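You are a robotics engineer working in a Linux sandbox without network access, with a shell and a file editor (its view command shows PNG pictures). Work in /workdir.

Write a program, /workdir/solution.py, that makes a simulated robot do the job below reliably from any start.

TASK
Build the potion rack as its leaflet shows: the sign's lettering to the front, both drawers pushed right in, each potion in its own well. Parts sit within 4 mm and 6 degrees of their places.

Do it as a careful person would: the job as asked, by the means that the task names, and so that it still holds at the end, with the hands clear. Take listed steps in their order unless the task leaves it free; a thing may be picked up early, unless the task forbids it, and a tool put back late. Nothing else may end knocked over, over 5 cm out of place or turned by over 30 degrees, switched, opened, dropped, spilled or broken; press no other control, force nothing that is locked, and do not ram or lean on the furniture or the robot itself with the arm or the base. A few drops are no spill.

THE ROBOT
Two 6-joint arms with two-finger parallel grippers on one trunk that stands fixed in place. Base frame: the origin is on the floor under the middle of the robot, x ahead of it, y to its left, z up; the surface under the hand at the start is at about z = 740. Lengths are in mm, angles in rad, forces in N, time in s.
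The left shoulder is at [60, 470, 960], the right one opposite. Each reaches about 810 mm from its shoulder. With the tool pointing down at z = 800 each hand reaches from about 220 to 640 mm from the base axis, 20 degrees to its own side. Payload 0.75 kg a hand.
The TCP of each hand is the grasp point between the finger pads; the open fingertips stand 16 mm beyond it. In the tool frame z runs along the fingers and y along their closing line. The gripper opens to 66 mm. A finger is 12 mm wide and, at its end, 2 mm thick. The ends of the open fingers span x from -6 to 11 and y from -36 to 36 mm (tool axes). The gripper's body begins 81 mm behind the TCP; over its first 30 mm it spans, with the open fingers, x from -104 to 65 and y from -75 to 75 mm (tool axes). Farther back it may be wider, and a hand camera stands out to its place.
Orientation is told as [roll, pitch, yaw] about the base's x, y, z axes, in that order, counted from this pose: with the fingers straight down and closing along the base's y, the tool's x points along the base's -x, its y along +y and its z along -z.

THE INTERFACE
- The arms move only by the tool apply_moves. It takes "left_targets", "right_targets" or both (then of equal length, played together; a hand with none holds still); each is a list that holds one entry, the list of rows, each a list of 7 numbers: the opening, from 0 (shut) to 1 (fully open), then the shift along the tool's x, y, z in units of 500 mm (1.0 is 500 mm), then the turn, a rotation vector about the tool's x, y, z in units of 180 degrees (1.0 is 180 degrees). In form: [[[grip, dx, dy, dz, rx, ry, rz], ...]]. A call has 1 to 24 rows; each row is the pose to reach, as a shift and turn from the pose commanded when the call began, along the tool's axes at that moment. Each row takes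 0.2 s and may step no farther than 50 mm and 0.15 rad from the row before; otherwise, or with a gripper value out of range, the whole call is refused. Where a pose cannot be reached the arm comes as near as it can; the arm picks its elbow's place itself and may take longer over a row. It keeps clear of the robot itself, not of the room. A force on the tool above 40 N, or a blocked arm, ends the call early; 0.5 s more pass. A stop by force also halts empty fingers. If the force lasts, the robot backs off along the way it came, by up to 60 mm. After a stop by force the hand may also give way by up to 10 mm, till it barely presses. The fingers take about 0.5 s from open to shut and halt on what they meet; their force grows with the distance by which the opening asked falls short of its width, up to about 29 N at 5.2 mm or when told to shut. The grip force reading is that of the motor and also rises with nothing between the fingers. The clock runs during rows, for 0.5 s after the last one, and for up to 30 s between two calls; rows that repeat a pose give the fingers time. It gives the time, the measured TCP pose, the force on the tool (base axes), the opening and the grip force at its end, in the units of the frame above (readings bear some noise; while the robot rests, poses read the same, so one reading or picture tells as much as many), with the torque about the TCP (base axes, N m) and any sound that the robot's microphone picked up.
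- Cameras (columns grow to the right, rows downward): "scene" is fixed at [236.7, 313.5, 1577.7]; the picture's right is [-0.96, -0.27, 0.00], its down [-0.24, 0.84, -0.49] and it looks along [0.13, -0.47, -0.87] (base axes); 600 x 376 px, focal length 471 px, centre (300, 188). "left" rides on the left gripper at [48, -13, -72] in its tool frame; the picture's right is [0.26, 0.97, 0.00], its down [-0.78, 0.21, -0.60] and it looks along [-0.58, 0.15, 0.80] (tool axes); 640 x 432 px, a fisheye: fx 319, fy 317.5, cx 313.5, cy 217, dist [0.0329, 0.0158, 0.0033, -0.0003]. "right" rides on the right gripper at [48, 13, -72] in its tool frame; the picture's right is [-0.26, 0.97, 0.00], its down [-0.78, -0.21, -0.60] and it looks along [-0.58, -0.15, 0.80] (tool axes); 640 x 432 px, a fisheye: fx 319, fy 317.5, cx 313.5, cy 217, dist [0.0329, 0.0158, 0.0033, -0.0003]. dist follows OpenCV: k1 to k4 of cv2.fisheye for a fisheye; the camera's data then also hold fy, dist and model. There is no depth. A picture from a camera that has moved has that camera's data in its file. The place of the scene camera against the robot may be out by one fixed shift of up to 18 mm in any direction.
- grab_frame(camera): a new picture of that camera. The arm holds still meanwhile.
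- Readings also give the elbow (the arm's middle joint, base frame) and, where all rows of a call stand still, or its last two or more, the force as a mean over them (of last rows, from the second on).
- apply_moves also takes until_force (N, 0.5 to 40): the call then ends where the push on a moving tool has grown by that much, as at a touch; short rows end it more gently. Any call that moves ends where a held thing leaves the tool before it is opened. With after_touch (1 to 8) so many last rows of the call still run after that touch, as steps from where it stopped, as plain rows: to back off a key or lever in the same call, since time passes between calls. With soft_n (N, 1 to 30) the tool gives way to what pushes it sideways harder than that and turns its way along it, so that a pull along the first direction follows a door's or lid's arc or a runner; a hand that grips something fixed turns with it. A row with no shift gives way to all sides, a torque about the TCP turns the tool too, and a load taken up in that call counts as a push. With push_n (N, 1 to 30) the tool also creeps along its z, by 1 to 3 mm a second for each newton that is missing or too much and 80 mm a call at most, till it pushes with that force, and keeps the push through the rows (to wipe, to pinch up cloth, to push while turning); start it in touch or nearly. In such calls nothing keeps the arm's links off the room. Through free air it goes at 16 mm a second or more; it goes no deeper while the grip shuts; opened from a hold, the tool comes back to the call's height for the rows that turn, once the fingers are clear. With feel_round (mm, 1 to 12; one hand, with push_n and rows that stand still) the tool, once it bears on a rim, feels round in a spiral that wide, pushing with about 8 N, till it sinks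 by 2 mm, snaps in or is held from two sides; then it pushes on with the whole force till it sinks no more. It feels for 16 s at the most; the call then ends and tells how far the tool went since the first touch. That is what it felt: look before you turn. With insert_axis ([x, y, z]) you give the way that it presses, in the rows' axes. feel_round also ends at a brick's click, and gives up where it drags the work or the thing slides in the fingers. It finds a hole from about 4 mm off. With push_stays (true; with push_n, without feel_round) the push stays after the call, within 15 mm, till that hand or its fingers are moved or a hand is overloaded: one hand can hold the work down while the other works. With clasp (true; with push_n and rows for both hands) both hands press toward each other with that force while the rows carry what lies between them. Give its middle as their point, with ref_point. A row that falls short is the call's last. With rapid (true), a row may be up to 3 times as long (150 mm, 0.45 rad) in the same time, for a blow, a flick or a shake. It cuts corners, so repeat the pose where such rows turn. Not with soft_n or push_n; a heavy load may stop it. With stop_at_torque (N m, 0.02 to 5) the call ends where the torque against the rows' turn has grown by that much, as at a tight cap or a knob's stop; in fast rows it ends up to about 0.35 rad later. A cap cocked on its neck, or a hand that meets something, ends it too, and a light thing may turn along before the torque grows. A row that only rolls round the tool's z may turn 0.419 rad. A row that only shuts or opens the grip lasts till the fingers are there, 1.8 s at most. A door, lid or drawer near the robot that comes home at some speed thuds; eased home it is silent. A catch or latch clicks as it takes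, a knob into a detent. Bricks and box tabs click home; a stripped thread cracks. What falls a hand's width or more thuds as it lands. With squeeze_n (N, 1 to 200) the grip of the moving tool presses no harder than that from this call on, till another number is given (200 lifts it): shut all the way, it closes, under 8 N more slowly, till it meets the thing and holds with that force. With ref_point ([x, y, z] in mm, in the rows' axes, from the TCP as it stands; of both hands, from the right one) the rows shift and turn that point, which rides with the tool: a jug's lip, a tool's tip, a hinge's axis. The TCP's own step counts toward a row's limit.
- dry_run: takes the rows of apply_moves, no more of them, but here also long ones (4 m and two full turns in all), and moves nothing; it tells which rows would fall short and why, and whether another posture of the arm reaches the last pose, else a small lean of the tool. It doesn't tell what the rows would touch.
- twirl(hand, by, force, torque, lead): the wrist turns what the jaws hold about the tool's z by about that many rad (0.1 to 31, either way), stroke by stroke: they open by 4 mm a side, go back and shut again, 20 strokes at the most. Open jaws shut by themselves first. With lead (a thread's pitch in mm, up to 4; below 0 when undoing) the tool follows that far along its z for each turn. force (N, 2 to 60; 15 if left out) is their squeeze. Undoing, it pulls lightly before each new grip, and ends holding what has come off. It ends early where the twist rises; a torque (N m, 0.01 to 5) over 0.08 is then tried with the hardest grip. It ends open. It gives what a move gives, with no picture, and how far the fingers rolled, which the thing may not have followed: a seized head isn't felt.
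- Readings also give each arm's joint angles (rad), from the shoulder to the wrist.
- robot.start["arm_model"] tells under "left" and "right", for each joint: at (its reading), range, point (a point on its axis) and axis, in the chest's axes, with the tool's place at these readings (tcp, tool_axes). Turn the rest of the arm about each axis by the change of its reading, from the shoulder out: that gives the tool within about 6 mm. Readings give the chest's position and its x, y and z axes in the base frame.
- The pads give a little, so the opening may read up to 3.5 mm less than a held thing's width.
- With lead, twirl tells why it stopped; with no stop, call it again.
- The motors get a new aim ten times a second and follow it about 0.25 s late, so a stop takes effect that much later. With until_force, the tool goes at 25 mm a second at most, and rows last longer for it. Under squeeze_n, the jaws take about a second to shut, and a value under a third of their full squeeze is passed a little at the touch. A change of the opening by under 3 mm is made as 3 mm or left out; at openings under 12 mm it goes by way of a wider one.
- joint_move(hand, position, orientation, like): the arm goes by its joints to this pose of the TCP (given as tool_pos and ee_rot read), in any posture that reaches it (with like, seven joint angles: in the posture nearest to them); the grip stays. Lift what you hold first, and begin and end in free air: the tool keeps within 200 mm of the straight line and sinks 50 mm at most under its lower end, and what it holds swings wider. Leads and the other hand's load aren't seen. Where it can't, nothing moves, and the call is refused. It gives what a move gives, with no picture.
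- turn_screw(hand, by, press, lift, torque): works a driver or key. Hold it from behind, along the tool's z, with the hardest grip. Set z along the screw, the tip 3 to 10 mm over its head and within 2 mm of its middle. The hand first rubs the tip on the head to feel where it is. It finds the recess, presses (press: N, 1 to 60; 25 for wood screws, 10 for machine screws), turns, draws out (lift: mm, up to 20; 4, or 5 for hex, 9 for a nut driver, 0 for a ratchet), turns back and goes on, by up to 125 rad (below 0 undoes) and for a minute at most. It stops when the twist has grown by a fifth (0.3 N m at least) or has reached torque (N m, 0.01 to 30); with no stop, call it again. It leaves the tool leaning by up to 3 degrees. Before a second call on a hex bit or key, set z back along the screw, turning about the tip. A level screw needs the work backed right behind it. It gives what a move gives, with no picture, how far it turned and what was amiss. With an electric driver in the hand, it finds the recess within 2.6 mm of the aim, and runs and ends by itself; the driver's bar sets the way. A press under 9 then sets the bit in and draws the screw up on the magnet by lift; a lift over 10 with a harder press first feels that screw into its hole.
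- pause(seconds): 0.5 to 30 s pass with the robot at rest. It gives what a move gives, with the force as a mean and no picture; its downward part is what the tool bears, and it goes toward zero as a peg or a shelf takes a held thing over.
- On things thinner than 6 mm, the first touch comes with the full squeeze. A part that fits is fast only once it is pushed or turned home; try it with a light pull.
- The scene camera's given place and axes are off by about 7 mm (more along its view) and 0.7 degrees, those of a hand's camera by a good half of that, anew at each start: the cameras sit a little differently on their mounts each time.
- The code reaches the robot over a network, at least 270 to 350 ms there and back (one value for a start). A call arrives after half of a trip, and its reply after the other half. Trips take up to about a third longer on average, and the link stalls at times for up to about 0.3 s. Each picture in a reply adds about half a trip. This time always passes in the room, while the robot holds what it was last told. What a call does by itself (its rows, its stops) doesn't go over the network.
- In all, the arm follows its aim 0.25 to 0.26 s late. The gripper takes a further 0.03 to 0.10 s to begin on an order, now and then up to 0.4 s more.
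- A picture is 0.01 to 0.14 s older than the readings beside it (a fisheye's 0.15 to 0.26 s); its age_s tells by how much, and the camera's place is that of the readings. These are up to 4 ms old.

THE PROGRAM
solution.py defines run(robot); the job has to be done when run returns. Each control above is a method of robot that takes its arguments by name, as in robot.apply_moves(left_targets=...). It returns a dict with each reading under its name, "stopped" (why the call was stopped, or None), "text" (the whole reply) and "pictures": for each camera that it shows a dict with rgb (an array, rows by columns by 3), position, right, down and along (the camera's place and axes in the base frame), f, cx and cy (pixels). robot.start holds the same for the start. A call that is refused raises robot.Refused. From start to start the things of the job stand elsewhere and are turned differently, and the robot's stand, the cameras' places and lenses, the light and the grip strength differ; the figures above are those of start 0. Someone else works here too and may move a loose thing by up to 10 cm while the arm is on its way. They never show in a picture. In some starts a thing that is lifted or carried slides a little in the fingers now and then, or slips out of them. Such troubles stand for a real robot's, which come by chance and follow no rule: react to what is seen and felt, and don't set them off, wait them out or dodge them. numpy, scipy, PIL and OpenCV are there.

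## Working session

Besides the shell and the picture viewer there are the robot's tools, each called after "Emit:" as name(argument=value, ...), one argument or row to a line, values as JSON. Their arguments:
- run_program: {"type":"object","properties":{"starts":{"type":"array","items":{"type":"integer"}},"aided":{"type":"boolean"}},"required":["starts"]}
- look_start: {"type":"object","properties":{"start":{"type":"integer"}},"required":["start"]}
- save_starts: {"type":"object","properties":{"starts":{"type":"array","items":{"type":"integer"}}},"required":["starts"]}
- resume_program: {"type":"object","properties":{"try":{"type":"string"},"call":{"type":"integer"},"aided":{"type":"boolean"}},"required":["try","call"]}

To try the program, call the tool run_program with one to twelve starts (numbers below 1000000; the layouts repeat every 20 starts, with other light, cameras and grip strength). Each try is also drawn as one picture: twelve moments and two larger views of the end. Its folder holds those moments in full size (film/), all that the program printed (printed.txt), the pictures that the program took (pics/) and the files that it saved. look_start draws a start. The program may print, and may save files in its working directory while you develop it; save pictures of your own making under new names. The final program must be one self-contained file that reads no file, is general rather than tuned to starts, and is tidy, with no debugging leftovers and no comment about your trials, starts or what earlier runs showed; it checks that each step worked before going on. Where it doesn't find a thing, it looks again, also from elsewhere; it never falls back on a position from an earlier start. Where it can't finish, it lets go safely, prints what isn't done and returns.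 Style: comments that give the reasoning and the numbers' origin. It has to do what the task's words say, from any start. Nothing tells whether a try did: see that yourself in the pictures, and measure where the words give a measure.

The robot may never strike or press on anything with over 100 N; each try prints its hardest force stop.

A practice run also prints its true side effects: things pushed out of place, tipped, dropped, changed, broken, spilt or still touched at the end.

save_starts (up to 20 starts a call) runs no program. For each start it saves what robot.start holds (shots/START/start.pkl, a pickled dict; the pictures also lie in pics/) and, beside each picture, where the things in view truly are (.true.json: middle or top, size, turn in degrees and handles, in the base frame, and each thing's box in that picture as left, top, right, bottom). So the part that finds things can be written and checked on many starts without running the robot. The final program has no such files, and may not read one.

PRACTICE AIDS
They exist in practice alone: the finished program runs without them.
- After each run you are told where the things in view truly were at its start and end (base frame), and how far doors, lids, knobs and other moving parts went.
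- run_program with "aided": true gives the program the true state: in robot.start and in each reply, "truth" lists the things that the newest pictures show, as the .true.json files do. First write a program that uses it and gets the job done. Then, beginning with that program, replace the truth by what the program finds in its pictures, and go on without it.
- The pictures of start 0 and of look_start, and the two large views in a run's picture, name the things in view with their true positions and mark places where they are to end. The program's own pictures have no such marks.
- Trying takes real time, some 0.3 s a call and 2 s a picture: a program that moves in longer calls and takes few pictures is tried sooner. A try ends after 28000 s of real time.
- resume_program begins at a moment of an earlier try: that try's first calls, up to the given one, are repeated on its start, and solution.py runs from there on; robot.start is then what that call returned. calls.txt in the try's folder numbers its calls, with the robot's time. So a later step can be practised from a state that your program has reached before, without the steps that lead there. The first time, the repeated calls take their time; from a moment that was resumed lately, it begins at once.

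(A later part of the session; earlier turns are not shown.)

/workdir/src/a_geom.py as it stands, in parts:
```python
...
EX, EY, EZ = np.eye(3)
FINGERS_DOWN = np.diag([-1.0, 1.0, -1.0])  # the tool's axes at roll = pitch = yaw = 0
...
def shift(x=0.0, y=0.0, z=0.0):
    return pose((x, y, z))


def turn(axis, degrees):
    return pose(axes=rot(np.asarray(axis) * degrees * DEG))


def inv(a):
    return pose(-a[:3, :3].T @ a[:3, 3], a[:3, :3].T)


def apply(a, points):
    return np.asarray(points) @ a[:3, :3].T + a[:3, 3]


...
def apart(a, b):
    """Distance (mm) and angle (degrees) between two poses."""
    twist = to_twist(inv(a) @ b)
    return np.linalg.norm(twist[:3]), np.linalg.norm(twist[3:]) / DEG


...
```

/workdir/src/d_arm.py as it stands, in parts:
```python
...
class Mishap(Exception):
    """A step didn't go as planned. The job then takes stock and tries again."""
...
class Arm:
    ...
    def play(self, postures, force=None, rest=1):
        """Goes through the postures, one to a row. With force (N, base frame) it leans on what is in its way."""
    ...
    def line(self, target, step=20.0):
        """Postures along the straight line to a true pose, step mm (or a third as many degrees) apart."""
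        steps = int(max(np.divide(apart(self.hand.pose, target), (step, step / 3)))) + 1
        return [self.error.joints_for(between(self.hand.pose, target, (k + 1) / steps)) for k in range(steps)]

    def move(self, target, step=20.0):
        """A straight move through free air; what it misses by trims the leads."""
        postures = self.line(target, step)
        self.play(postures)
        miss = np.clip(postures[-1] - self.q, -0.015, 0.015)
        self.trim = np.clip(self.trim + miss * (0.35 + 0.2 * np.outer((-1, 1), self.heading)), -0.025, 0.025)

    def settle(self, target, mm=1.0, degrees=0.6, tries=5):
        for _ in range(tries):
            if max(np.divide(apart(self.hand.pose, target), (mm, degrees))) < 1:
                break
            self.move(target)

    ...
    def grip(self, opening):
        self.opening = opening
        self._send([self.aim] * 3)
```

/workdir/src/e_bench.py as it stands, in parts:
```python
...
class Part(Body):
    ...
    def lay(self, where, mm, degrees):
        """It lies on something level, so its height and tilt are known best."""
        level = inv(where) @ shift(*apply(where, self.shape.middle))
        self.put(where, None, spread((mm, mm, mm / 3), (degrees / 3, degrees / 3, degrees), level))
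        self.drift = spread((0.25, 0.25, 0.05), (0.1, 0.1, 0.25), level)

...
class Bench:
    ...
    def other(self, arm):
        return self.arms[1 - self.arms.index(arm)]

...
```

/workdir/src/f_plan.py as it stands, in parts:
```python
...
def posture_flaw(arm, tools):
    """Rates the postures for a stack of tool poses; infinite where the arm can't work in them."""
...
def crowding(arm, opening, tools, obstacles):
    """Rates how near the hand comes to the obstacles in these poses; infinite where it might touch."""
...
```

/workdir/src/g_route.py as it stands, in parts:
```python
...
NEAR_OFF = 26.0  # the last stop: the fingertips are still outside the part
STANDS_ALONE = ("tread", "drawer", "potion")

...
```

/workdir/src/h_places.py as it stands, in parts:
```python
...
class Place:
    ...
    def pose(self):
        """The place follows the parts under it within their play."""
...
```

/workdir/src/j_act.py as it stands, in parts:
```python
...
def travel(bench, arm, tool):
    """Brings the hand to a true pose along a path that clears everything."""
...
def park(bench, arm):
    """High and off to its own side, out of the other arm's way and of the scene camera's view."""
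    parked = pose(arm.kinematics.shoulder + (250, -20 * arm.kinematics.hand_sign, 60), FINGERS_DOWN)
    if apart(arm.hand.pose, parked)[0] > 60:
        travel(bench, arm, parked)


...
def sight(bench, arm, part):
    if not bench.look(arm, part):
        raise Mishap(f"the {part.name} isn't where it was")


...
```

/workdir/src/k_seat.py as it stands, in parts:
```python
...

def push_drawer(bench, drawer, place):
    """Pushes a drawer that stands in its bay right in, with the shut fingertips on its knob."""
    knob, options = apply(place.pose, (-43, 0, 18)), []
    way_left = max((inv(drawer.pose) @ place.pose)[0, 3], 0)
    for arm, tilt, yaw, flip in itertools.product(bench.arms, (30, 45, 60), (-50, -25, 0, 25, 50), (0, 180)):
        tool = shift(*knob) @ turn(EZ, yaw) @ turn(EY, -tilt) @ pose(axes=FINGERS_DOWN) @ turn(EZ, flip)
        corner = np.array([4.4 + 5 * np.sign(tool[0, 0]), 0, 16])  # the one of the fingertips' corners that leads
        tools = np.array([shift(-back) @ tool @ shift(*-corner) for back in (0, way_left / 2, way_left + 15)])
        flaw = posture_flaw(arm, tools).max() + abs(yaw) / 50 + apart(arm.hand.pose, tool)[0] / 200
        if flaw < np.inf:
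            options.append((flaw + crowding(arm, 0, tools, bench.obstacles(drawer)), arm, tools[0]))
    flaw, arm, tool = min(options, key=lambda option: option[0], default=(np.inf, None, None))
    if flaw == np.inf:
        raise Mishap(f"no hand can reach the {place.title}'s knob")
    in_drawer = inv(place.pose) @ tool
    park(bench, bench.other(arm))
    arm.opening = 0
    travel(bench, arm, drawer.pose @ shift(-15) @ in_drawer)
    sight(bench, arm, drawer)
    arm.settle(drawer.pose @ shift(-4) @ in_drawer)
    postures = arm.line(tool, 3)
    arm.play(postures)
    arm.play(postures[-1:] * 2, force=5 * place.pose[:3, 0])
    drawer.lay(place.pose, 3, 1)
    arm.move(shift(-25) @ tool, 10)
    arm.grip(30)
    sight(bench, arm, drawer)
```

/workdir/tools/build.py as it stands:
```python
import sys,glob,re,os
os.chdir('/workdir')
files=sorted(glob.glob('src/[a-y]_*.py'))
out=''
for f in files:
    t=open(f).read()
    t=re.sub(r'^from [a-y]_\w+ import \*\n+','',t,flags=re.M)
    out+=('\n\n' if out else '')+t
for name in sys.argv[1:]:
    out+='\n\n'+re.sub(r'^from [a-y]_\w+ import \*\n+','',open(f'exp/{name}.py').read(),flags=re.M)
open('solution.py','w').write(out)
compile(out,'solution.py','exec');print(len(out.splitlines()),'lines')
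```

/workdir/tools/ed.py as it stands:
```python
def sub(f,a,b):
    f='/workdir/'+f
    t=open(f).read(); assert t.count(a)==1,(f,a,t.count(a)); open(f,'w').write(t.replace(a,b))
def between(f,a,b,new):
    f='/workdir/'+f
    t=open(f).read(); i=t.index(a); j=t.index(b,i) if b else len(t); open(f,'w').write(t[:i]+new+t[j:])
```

View /workdir/tmp/m.png

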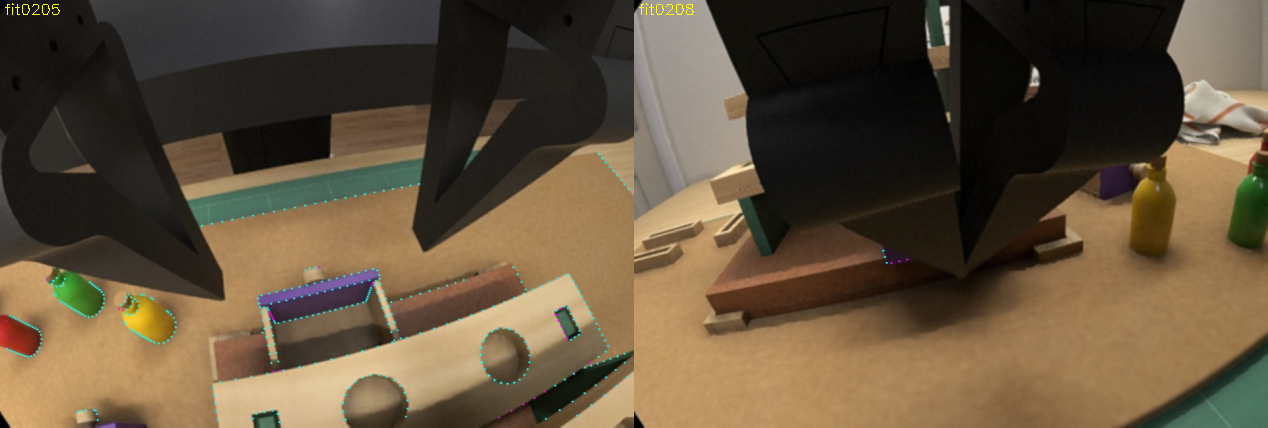

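```bash
cd /workdir; ./py - <<'E'
from ed import *
between('src/k_seat.py','def push_drawer',None,'''def push_drawer(bench, drawer, place):
    """Pushes a drawer that stands in its bay right in, with the shut fingertips on its knob."""
    knob, options, obstacles = apply(place.pose, (-43, 0, 18)), [], bench.obstacles(drawer)
    way_left = max((inv(drawer.pose) @ place.pose)[0, 3], 0)
    for arm, tilt, yaw, flip in itertools.product(bench.arms, (20, 32, 45), (-40, -20, 0, 20, 40), (0, 180)):
        tool = shift(*knob) @ turn(EZ, yaw) @ turn(EY, -tilt) @ pose(axes=FINGERS_DOWN) @ turn(EZ, flip)
        corner = np.array([4.4 + 5 * np.sign(tool[0, 0]), 0, 16])  # the one of the fingertips' corners that leads
        tools = np.array([shift(-back) @ tool @ shift(*-corner) for back in (-2, way_left / 2, way_left + 12)])
        flaw = posture_flaw(arm, tools).max() + abs(yaw) / 50 + apart(arm.hand.pose, tool)[0] / 200
        if flaw < np.inf:
            options.append((flaw + crowding(arm, 0, tools, obstacles) + crowding(arm, PEEP, tools[2:], obstacles), arm, tools))
    flaw, arm, tools = min(options, key=lambda option: option[0], default=(np.inf, None, None))
    if flaw == np.inf:
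        raise Mishap(f"no hand can reach the {place.title}'s knob")
    park(bench, bench.other(arm))
    arm.opening = PEEP
    travel(bench, arm, tools[2])
    sight(bench, arm, drawer)
    arm.grip(0)
    arm.settle(drawer.pose @ shift(-7) @ inv(place.pose) @ tools[0])
    postures = arm.line(tools[0], 3)
    arm.play(postures)
    arm.play(postures[-1:] * 2, force=3 * place.pose[:3, 0])
    drawer.lay(place.pose, 3, 1)
    arm.move(shift(-30) @ tools[0], 10)
    arm.grip(PEEP)
    sight(bench, arm, drawer)
''')
sub('src/g_route.py','STANDS_ALONE =','PEEP = 50  # an opening at which the camera sees well between the fingers\nSTANDS_ALONE =')
E
./py tools/build.py dev trace all1
```

```text
1889 lines
```

Emit:
resume_program(
  try="014_start7",
  call=177,
  aided=true,
)

```text
start 7: the program ran to its end; ended at 712 s after 209 calls; force stops 0; side effects: none; picture: runs/021_start7/film.png
truly, at the start (base frame, mm): stepped side middle [518.0, 276.0, 831.0], turned 0.0 degrees; bottle tread middle [378.0, 245.0, 756.0], turned -90.0 degrees; herb drawer middle [422.0, -151.0, 766.0], turned -80.0 degrees; stepped side middle [458.0, 264.0, 831.0], turned -180.0 degrees; bottle tread middle [300.0, 245.0, 756.0], turned -90.0 degrees; herb drawer middle [422.0, -248.0, 766.0], turned -105.0 degrees; drawer divider middle [488.0, 168.0, 773.0], turned -90.0 degrees; potions sign middle [521.0, -202.0, 769.0], turned -90.0 degrees; red potion middle [328.0, -227.0, 774.0], turned -90.0 degrees; yellow potion middle [328.0, -115.0, 774.0], turned -90.0 degrees; blue potion middle [303.0, -283.0, 774.0], turned -90.0 degrees; green potion middle [303.0, -171.0, 774.0], turned -90.0 degrees; potion rack plinth middle [428.0, 20.0, 764.0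], turned -90.0 degrees; potion rack board middle [403.0, 20.0, 750.0], turned -90.0 degrees; potion rack leaflet middle [687.0, -77.0, 873.0], turned -84.0 degrees
truly, at the end (base frame, mm): stepped side middle [435.0, 87.0, 837.0], turned -90.0 degrees; bottle tread middle [400.0, 21.0, 812.0], turned -90.0 degrees; herb drawer middle [409.0, 54.0, 786.0], turned -90.0 degrees; stepped side middle [434.0, -45.0, 837.0], turned -90.0 degrees; bottle tread middle [443.0, 21.0, 854.0], turned 90.0 degrees; herb drawer middle [408.0, -11.0, 786.0], turned -90.0 degrees; drawer divider middle [416.0, 21.0, 780.0], turned -90.0 degrees; potions sign middle [478.0, 20.0, 919.0], turned -90.0 degrees; red potion middle [400.0, 49.0, 835.0], turned 167.0 degrees; yellow potion middle [400.0, -7.0, 835.0], turned -30.0 degrees; blue potion middle [443.0, 48.0, 877.0], turned 165.0 degrees; green potion middle [443.0, -7.0, 877.0], turned 166.0 degrees; potion rack board middle [403.0, 20.0, 750.0], turned -90.0 degrees; potion rack plinth middle [428.0, 21.0, 764.0], turned -90.0 degrees; potion rack leaflet middle [687.0, -77.0, 873.0], turned -84.0 degrees
0.5 -0.3  0.3] F[ 2.2  0.5 -2.9] w=20.4
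   look365 r ok=True rack=133,0.99 hand[-0.5 -0.1 -0.3  0.1 -0.  -0. ] red potion=61,0.91 w=20.4 at[-102.8 -247.9   35.3    0.2    0.5  105. ] err[-0.6 -0.8  0.3]
[365] seat red potion R 2.2 p[ 0 0 21] z[ 9 0 -5] cam[-5 0 -9] str541 pivot[7.8 7.8 0. ] entry[-1.6 -1.6  7.  -4.9  4.9  0. ]
      move368 r miss[ 3.5 -0.8  1.5  0.2  0.2 -0.4] F[-2.  -5.1  1.2] w=20.4
   look369 r ok=True rack=14,0.93 hand[-1.9  0.9 -0.5 -0.5  0.2  0.1] red potion=57,0.91 w=20.4 at[-31.6  25.5  87.8  -5.3   4.8   0.4] err[ 0.5 -0.2  0.6]
      move370 r miss[ 0.4  2.  -0.3 -0.2  0.1 -0.1] F[-1.4 -4.6  0.5] w=20.4
   look371 r ok=True rack=12,0.91 hand[-0.  -0.2  0.3 -0.1 -0.1 -0. ] red potion=63,0.73 w=20.4 at[-31.2  28.2  75.5  -4.9   6.4   0.1] err[ 1.6 -0.7  1.2] drawer:45,0.48
      move372 r miss[ 3.3  0.1  1.6 -0.1  0.6 -0.1] F[ 1.9  5.  -1.5] w=20.4
      move373 r miss[ 0.4 -0.8 -0.   0.2  0.   0.3] F[ 0.7 -2.3 -1.5] w=20.4
      move374 r miss[-1.4  0.1 -1.   0.  -0.3  0.3] F[ 0.  -1.1 -0.6] w=20.4
      lean376 cmd[-1.6 -1.6  7.  -4.9  4.9  0. ] now[-0.9 -0.2  8.5 -4.6  4.6 -0. ] F[ 0.5 -1.5  5.5] depth -1.5
    sweep (array([0.7, 0.7, 0. ]), 2.5, 4) [-0.9 -0.2  8.5 -4.6  4.6 -0. ]
      lean377 cmd[-0.7 -0.7  7.  -4.9  4.9  0. ] now[-0.  -1.5  3.2 -4.9  4.8 -0. ] F[ 2.  -3.5  1.7] depth 3.8
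      lean378 cmd[ 0.1  0.1  3.2 -4.9  4.9  0. ] now[ 0.3 -0.7  0.5 -4.9  4.9 -0.2] F[-1.3 -6.3  4.3] depth 6.5
   look379 r ok=True rack=8,1.00 hand[ 0.2  0.2 -0.  -0.1 -0.   0. ] red potion=48,0.67 w=20.4 at[-29.6  27.3  62.9  -4.5   6.2  -0.8] err[ 1.1 -0.8  0.7] drawer:26,0.23 drawer:51,0.40
      lean380 cmd[0.1 0.1 0.3 0.  0.  0. ] now[ 1.6  2.4  0.7 -0.2 -0.5  0.2] F[-1.8  0.3 10.7] depth 6.3
      lean381 cmd[0. 0. 0. 0. 0. 0.] now[ 1.7  2.7  0.8 -0.2 -0.5  0.2] F[-0.7  0.2  9.5] depth 6.2
   look382 r ok=True rack=6,1.00 hand[ 0.2 -0.5 -0.7 -0.1  0.1  0.2] red potion=45,0.68 w=20.4 at[-28.3  29.8  62.3   0.2   0.3  -0.2] err[ 0.8 -2.3  1.3] drawer:48,0.15 drawer:64,0.40
      lean383 cmd[ 0.6  0.4  1.1  0.2  0.3 -0.2] now[ 0.8  0.9  1.7  0.3  0.2 -0.1] F[-2.8 -7.3  4.8] depth 5.3
    seating -> True [ 0.8  0.9  1.7  0.3  0.2 -0.1]
      grip384 32 w=32.4 F[-1.3 -5.6  1.6]
      move385 r miss[ 2.3 -1.2  0.8  0.   0.3 -0.1] F[ 1.3  4.1 -1.7] w=32.4
   look386 r ok=True rack=38,0.92 hand[-0.8  0.4 -0.5 -0.1 -0.2 -0.2] red potion=43,0.96 at[-28.4  28.   61.4   0.2   0.9  -0. ] err[-0.  -1.1  0.4] drawer:57,0.49
real 261.41213035583496
```

```bash
cd /workdir; grep -v "^      move\|^      grip\|^        q" runs/021*/printed.txt | cut -c1-190 | tail -n +20 | head -130
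```

```text
   look207 r ok=True rack=68,0.80 hand[ 0.1  3.3 -3.5 -0.7  0.2  0.1] drawer=122,0.76 at[-54.1 -33.9  20.3   0.   -0.   -0.1] err[0.4 0.1 0.3]
   look218 r ok=True rack=73,0.81 hand[ 0.1 -0.3 -0.1  0.  -0.1 -0.1] drawer=72,0.62 at[-20.7 -34.2  19.4  -0.    0.1  -0.1] err[-1.1 -0.2 -0.6]
== checkpoint 218
[218] pick_up drawer R 0.6 p[-28 15 27] z[ -1  3 -10] cam[-2 9 3] str437
   look220 r ok=True rack=46,1.00 hand[-1.  -1.4 -0.4  0.1 -0.   0. ] drawer=97,0.80 at[  -5.5 -171.9    0.     0.4    0.1    9.9] err[ 0.1 -1.1  0. ]
   look222 r ok=True rack=40,1.00 hand[ 0.7  0.3  0.6 -0.   0.1  0.1] drawer=92,0.87 at[  -5.4 -172.1    0.2    0.2   -0.1    9.8] err[ 0.1 -1.2  0.2]
   look229 r ok=True rack=44,1.00 hand[-0.   0.3 -1.   0.  -0.1 -0.2] drawer=74,0.94 w=3.8 at[  -6.3 -171.6   34.9    0.1    0.4    9.8] err[ 0.4 -0.7  0.9]
[229] seat left drawer R 1.4 p[-28 15 27] z[ 0  3 -10] cam[ 0 10 3] str578 pivot[42.  28.2  0. ] entry[-68.   -2.2   2.5   0.    0.   -6. ]
   look232 r ok=True rack=21,0.96 hand[ 1.4 -0.5 -2.1 -0.1  0.  -0. ] drawer=80,0.77 w=3.8 at[-110.7   36.6   21.3    0.4   -0.1   -5.7] err[-0.3  0.5  0.3] side:23,0.48
   look234 r ok=True rack=22,1.00 hand[ 0.1 -0.2  0.4  0.1 -0.1 -0.1] drawer=81,0.76 w=3.8 at[-96.9  33.5  20.5  -0.3   0.1  -5.9] err[-0.4  0.6  0.5] side:23,0.35
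      lean239 cmd[-68.   -2.2   2.5   0.    0.   -6. ] now[-64.3  -2.9   3.1   0.2   0.1  -6.4] F[-3.4 -4.   0.4] depth 3.7
    sweep (array([0., 1., 0.]), 2.5, 5) [-64.3  -2.9   3.1   0.2   0.1  -6.4]
      lean240 cmd[-64.3  -0.3   2.5   0.    0.   -6. ] now[-63.1  -1.    2.9   0.2   0.4  -6.5] F[-7.  -5.4  0.8] depth 4.9
      lean241 cmd[-63.1   1.6   2.5   0.    0.   -6. ] now[-62.6   0.7   2.1   0.    0.6  -6.4] F[-5.8 -6.9  0.7] depth 5.4
   look242 r ok=True rack=23,1.00 hand[-0.5  0.  -0.1 -0.1 -0.1  0. ] drawer=66,0.88 w=3.9 at[-84.8  37.4  22.4   0.2   0.2  -7.6] err[-0.2 -0.6 -0.6]
      lean243 cmd[-55.7   1.6   2.5   0.    0.    0. ] now[-65.9   4.2   1.9   0.    1.5  -1.2] F[-11.7  -5.7   1.2] depth 2.1
      lean244 cmd[-42.   0.   1.   0.   0.   0.] now[-35.4  -1.5   3.4   0.4  -0.5  -0.4] F[-3.1 -2.5  0.8] depth 32.6
   look245 r ok=True rack=21,0.99 hand[-0.5 -0.2  0.4  0.  -0.1  0. ] drawer=53,0.90 w=3.8 at[-54.7  31.6  21.7   0.   -0.2   0.3] err[-0.2 -0.4 -1.3]
      lean246 cmd[-35.8  -1.2   1.9   0.   -0.2   0.3] now[-33.4  -1.4   2.8   0.   -0.2   0.2] F[-4.7 -4.2  0. ] depth 34.6
    seating -> True [-33.4  -1.4   2.8   0.   -0.2   0.2]
   look249 r ok=True rack=52,1.00 hand[-0.4  0.5 -0.3 -0.1 -0.1  0.1] drawer=54,0.84 at[-52.3  32.3  19.1   0.2   0.    0.3] err[-0.7  0.2 -0.9]
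[249] push_drawer left drawer
   look251 r ok=True rack=51,0.62 hand[ 0.   1.7 -2.4 -0.5  0.2 -0.2] drawer=111,0.70 at[-51.9  32.3  20.3   0.   -0.2   0.4] err[-0.4  0.3  0.3]
   look262 r ok=True rack=61,0.59 hand[-0.2 -0.2 -0.   0.  -0.1 -0. ] drawer=71,0.56 at[-18.6  32.4  19.    0.    0.    0.6] err[-0.1 -0.6 -1. ]
== checkpoint 262
[262] pick_up blue potion R 0.1 p[ 0 0 21] z[-4 6 -7] cam[-4 6 7] str327
   look265 r ok=True rack=40,1.00 hand[-1.1 -1.3  0.4 -0.1  0.3 -0.3] blue potion=38,0.90 at[-125.4 -304.2   -0.     0.1   -0.2    0.9] err[-0.4 -1.2 -0. ]
   look267 r ok=True rack=26,0.96 hand[ 0.6  0.3 -0.1 -0.2  0.  -0.1] blue potion=45,0.85 at[-125.5 -304.3   -0.     0.    -0.     0.9] err[-0.5 -1.3 -0. ]
   look271 r ok=True rack=21,1.00 hand[-0.1 -0.4 -0.1  0.1 -0.2 -0.1] blue potion=33,0.76 w=20.4 at[-128.3 -304.9   30.7    0.5   -1.   -58.7] err[-0.8 -0.9 -2.3]
[271] seat blue potion R 2.4 p[ 0 0 21] z[ 7 2 -7] cam[7 2 7] str537 pivot[7.8 7.8 0. ] entry[-1.6 -1.6  7.  -4.9  4.9  0. ]
   look276 r ok=True rack=77,0.99 hand[-1.3  0.4 -0.  -0.1 -0.9  0.3] blue potion=36,0.59 w=20.4 at[ 11.7  24.  125.5  -5.3   5.4  -0.6] err[ 0.1 -0.7 -2.7]
   look278 r ok=True rack=89,1.00 hand[ 0.1 -0.1 -0.3  0.1  0.  -0.1] blue potion=34,0.56 w=20.4 at[ 11.3  27.1 114.   -5.2   5.4   0.2] err[ 0.7 -0.7 -3.2]
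      lean283 cmd[-1.6 -1.6  7.  -4.9  4.9  0. ] now[-1.4 -0.7  4.4 -5.   4.8  0.2] F[ 2.4  4.3 10.4] depth 2.6
    sweep (array([0.7, 0.7, 0. ]), 2.5, 4) [-1.4 -0.7  4.4 -5.   4.8  0.2]
      lean284 cmd[-0.8 -0.8  4.4 -4.9  4.9  0. ] now[-0.8 -1.1  3.7 -5.   4.8  0.2] F[-0.6 -0.4  6.8] depth 3.3
      lean285 cmd[ 0.   0.   3.7 -4.9  4.9  0. ] now[-0.5 -0.7  3.6 -4.9  4.8  0.1] F[-2.5 -4.6  6.9] depth 3.4
      lean286 cmd[ 0.8  0.8  3.6 -4.9  4.9  0. ] now[-0.3 -1.5 -3.5 -5.4  5.3 -0. ] F[-1.9 -2.7  4.2] depth 10.5
   look287 r ok=True rack=87,1.00 hand[ 0.2 -0.   0.   0.  -0.1 -0. ] blue potion=26,0.61 w=20.4 at[ 15.8  26.5 101.9  -5.1   4.7  -0.2] err[ 0.9 -0.3 -2.2]
      lean288 cmd[ 0.2  0.2 -2.3  0.   0.   0. ] now[ 2.4  1.8 -2.4 -0.5 -0.4  0.3] F[ 1.4  3.5 11. ] depth 9.4
      lean289 cmd[0. 0. 0. 0. 0. 0.] now[ 2.4  1.5 -2.4 -0.5 -0.6  0.4] F[ 1.1  3.4 10.4] depth 9.4
   look290 r ok=True rack=85,1.00 hand[-0.6  0.  -1.   0.1 -0.3 -0.1] blue potion=27,0.76 w=20.4 at[ 16.5  27.7 101.1  -0.4  -0.4   0.5] err[ 1.3 -0.1 -1.9]
      lean291 cmd[ 1.3  0.2 -2.1 -0.4 -0.4  0.5] now[ 1.6  0.5 -1.9 -0.3 -0.5  0.6] F[-0.8  0.1  4.3] depth 8.9
    seating -> True [ 1.6  0.5 -1.9 -0.3 -0.5  0.6]
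   look294 r ok=True rack=121,1.00 hand[ 0.7  0.5  0.1  0.  -0.1 -0.1] blue potion=29,0.81 at[ 15.8  27.8 102.6  -0.5   1.1  -0. ] err[ 0.3 -1.  -0.4]
== checkpoint 294
[294] pick_up green potion R 0.3 p[ 0 0 21] z[-3 6 -7] cam[ 3 -6 -7] str356
   look297 r ok=True rack=122,0.99 hand[-0.4  1.4 -0.2 -0.6 -0.5 -0.2] green potion=52,0.89 at[-125.9 -191.     0.4    0.4   -0.1   -1.2] err[-0.9 -0.1  0.4]
   look299 r ok=True rack=103,0.99 hand[-0.5 -0.3  0.4  0.1 -0.1 -0.1] green potion=46,0.93 at[-126.  -190.9    0.5    0.2   -0.    -1.1] err[-1.   0.   0.5]
   look304 r ok=True rack=104,1.00 hand[-0.4  0.1 -0.2 -0.  -0.   0. ] green potion=61,0.87 w=20.2 at[-128.6 -192.7   33.8   -1.1    0.4  -60.8] err[-1.2 -0.4 -0.2]
[304] seat green potion R 2.3 p[ 0 0 21] z[ 7 2 -7] cam[-7 -2 -7] str493 pivot[7.8 7.8 0. ] entry[-1.6 -1.6  7.  -4.9  4.9  0. ]
   look308 r ok=True rack=34,1.00 hand[ 0.4 -0.3 -0.6 -0.5 -0.4 -0.2] green potion=53,0.87 w=20.6 at[ 13.7 -32.2 130.3  -5.4   6.6   0.1] err[ 1.5 -0.9 -0. ]
   look310 r ok=True rack=25,1.00 hand[ 0.7  0.4  0.1 -0.   0.1  0. ] green potion=54,0.68 w=20.6 at[ 11.7 -29.2 113.   -6.    5.5   0.6] err[ 1.1 -0.6  0.8]
      lean315 cmd[-1.6 -1.6  7.  -4.9  4.9  0. ] now[-1.1 -1.5  7.5 -4.8  4.8  0.2] F[ 0.4 -1.9  7.7] depth -0.5
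    sweep (array([0.7, 0.7, 0. ]), 2.5, 4) [-1.1 -1.5  7.5 -4.8  4.8  0.2]
      lean316 cmd[-0.7 -0.7  7.  -4.9  4.9  0. ] now[-1.2 -1.5  7.5 -4.9  4.9  0.2] F[-2.4 -3.1  5.7] depth -0.5
      lean317 cmd[ 0.1  0.1  7.  -4.9  4.9  0. ] now[-1.  -1.2  7.6 -4.9  4.8  0.3] F[-3.  -4.6  6.8] depth -0.6
      lean318 cmd[ 0.9  0.9  7.  -4.9  4.9  0. ] now[-0.9 -0.8  7.1 -5.   4.9  0.3] F[-1.3 -4.4  6.6] depth -0.1
      lean319 cmd[ 1.7  1.7  7.  -4.9  4.9  0. ] now[-0.5 -1.6 -0.  -5.5  5.3  0.2] F[ 0.1 -2.1  2. ] depth 7.0
   look320 r ok=True rack=19,1.00 hand[-0.   0.   0.5  0.   0.1  0. ] green potion=45,0.68 w=20.6 at[ 15.7 -29.4 104.1  -4.9   4.4   0.4] err[ 1.6 -0.2 -0. ]
      lean321 cmd[ 0.  0. -0.  0.  0.  0.] now[ 2.1  1.3  0.3 -0.  -0.3  0.4] F[ 1.2  4.1 10.5] depth 6.7
      lean322 cmd[0. 0. 0. 0. 0. 0.] now[ 2.   1.2  0.4 -0.1 -0.3  0.4] F[ 2.7  2.9 10.7] depth 6.6
   look323 r ok=True rack=27,0.89 hand[ 0.3  0.1 -0.3 -0.4  0.1 -0.1] green potion=39,0.73 w=20.6 at[ 17.2 -28.1 103.2   0.3  -0.7   1.3] err[ 2.9 -0.2  0.1]
      lean324 cmd[ 2.1  0.6  0.5  0.3 -0.7  1.3] now[ 2.   0.5  0.7  0.3 -0.9  1.3] F[0.7 1.3 5.3] depth 6.3
    seating -> True [ 2.   0.5  0.7  0.3 -0.9  1.3]
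   look327 r ok=True rack=56,1.00 hand[ 0.  -0.4 -0.6  0.2 -0.1  0. ] green potion=52,0.90 at[ 15.7 -28.4 103.   -0.5   0.9   0. ] err[ 1.1 -0.1 -0. ]
== checkpoint 327
[327] pick_up yellow potion R 0.1 p[ 0 0 21] z[ 3 -4 -9] cam[ 4 -7 5] str496
   look329 r ok=True rack=96,1.00 hand[-1.9  0.4 -2.2 -0.4 -0.7 -0.3] yellow potion=39,0.79 at[-100.4 -135.8    0.6    0.2   -0.2    1.1] err[-0.5 -0.9  0.6]
   look332 r ok=True rack=70,1.00 hand[ 0.  -0.4 -0.3 -0.1 -0.   0. ] yellow potion=28,0.69 at[-100.7 -135.8    0.6    0.1   -0.2    0.7] err[-0.7 -0.9  0.6]
   look336 r ok=True rack=78,1.00 hand[ 0.1  0.3 -0.2  0.   0.   0.1] yellow potion=21,0.96 w=20.6 at[-102.6 -139.2   30.4    0.6    2.   120.8] err[-1.1 -0.6 -1.7]
[336] seat yellow potion R 2.1 p[ 0 0 21] z[ 5 -0 -9] cam[ 9 -0 5] str519 pivot[7.8 7.8 0. ] entry[-1.6 -1.6  7.  -4.9  4.9  0. ]
   look339 r ok=True rack=20,1.00 hand[ 0.  -0.  -0.8 -0.1 -0.8 -0. ] yellow potion=30,0.67 w=20.4 at[-31.9 -29.7  85.8  -5.5   6.3  -0.4] err[-0.2 -0.4 -2.4]
   look341 r ok=True rack=19,1.00 hand[-0.2 -0.2  0.2 -0.  -0.1  0.1] yellow potion=23,0.79 w=20.4 at[-31.8 -29.4  75.1  -5.1   4.8  -0.3] err[-0.7 -0.2 -3.1]
      lean346 cmd[-1.6 -1.6  7.  -4.9  4.9  0. ] now[-2.3 -2.1  3.7 -5.1  4.9  0. ] F[ 0.7 -2.8  6.1] depth 3.3
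    sweep (array([0.7, 0.7, 0. ]), 2.5, 4) [-2.3 -2.1  3.7 -5.1  4.9  0. ]
      lean347 cmd[-0.6 -0.6  3.7 -4.9  4.9  0. ] now[-2.2 -1.7  3.6 -5.1  5.   0. ] F[-2.2 -5.8  7.9] depth 3.4
      lean348 cmd[ 0.4  0.4  3.6 -4.9  4.9  0. ] now[-1.3 -2.9 -3.5 -5.6  5.4  0. ] F[ 0.5 -3.8  3.3] depth 10.5
   look349 r ok=True rack=13,1.00 hand[-0.  -0.6  0.  -0.  -0.  -0.1] yellow potion=29,0.75 w=20.4 at[-30.5 -30.2  58.6  -5.9   5.2  -0. ] err[-0.2 -0.6 -3.7] tread:75,0.49
      lean350 cmd[-0.8 -0.8 -2.3  0.   0.   0. ] now[ 0.8  0.3 -3.9 -0.2 -0.4  0.4] F[ 2.6  4.  12.7] depth 10.9
      lean351 cmd[0. 0. 0. 0. 0. 0.] now[ 0.7  0.4 -3.8 -0.2 -0.4  0.4] F[0.7 0.7 9.1] depth 10.8
   look352 r ok=True rack=15,1.00 hand[-0.7  0.6 -0.9 -0.1 -0.  -0. ] yellow potion=24,0.78 w=20.4 at[-28.2 -29.   57.4  -0.   -2.4  -0.3] err[ 0.7 -1.  -3.6] drawer:17,0.15
      lean353 cmd[ 1.5 -0.2 -3.7 -0.  -2.4 -0.3] now[ 1.4  0.4 -3.7 -0.  -2.4 -0.1] F[ 1.  -0.1  5.9] depth 10.7
    seating -> True [ 1.4  0.4 -3.7 -0.  -2.4 -0.1]
   look356 r ok=True rack=68,1.00 hand[ 0.7  0.9  0.4  0.1 -0.1  0.1] yellow potion=33,0.77 at[-29.5 -29.6  62.1  -0.8  -0.2   0. ] err[ 0.4 -2.3  1.1] drawer:25,0.34
== checkpoint 356
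[356] pick_up red potion R 0.4 p[ 0 0 21] z[-2 8 -5] cam[ 1 -5 -9] str334
   look359 r ok=True rack=135,0.96 hand[ 1.8  1.4  0.5 -0.4 -0.2  0. ] red potion=66,0.96 at[-100.4 -247.9    0.4   -0.1   -0.2    0.7] err[-0.5 -0.8  0.4]
   look361 r ok=True rack=105,0.97 hand[-0.5 -0.1  0.2 -0.  -0.1  0. ] red potion=69,0.91 at[-100.5 -248.     0.4   -0.2   -0.2    0.1] err[-0.6 -1.   0.4]
   look365 r ok=True rack=133,0.99 hand[-0.5 -0.1 -0.3  0.1 -0.  -0. ] red potion=61,0.91 w=20.4 at[-102.8 -247.9   35.3    0.2    0.5  105. ] err[-0.6 -0.8  0.3]
[365] seat red potion R 2.2 p[ 0 0 21] z[ 9 0 -5] cam[-5 0 -9] str541 pivot[7.8 7.8 0. ] entry[-1.6 -1.6  7.  -4.9  4.9  0. ]
   look369 r ok=True rack=14,0.93 hand[-1.9  0.9 -0.5 -0.5  0.2  0.1] red potion=57,0.91 w=20.4 at[-31.6  25.5  87.8  -5.3   4.8   0.4] err[ 0.5 -0.2  0.6]
   look371 r ok=True rack=12,0.91 hand[-0.  -0.2  0.3 -0.1 -0.1 -0. ] red potion=63,0.73 w=20.4 at[-31.2  28.2  75.5  -4.9   6.4   0.1] err[ 1.6 -0.7  1.2] drawer:45,0.48
      lean376 cmd[-1.6 -1.6  7.  -4.9  4.9  0. ] now[-0.9 -0.2  8.5 -4.6  4.6 -0. ] F[ 0.5 -1.5  5.5] depth -1.5
    sweep (array([0.7, 0.7, 0. ]), 2.5, 4) [-0.9 -0.2  8.5 -4.6  4.6 -0. ]
      lean377 cmd[-0.7 -0.7  7.  -4.9  4.9  0. ] now[-0.  -1.5  3.2 -4.9  4.8 -0. ] F[ 2.  -3.5  1.7] depth 3.8
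      lean378 cmd[ 0.1  0.1  3.2 -4.9  4.9  0. ] now[ 0.3 -0.7  0.5 -4.9  4.9 -0.2] F[-1.3 -6.3  4.3] depth 6.5
   look379 r ok=True rack=8,1.00 hand[ 0.2  0.2 -0.  -0.1 -0.   0. ] red potion=48,0.67 w=20.4 at[-29.6  27.3  62.9  -4.5   6.2  -0.8] err[ 1.1 -0.8  0.7] drawer:26,0.23 drawer:51,0.40
      lean380 cmd[0.1 0.1 0.3 0.  0.  0. ] now[ 1.6  2.4  0.7 -0.2 -0.5  0.2] F[-1.8  0.3 10.7] depth 6.3
      lean381 cmd[0. 0. 0. 0. 0. 0.] now[ 1.7  2.7  0.8 -0.2 -0.5  0.2] F[-0.7  0.2  9.5] depth 6.2
   look382 r ok=True rack=6,1.00 hand[ 0.2 -0.5 -0.7 -0.1  0.1  0.2] red potion=45,0.68 w=20.4 at[-28.3  29.8  62.3   0.2   0.3  -0.2] err[ 0.8 -2.3  1.3] drawer:48,0.15 drawer:64,0.40
      lean383 cmd[ 0.6  0.4  1.1  0.2  0.3 -0.2] now[ 0.8  0.9  1.7  0.3  0.2 -0.1] F[-2.8 -7.3  4.8] depth 5.3
    seating -> True [ 0.8  0.9  1.7  0.3  0.2 -0.1]
   look386 r ok=True rack=38,0.92 hand[-0.8  0.4 -0.5 -0.1 -0.2 -0.2] red potion=43,0.96 at[-28.4  28.   61.4   0.2   0.9  -0. ] err[-0.  -1.1  0.4] drawer:57,0.49
real 261.41213035583496
```

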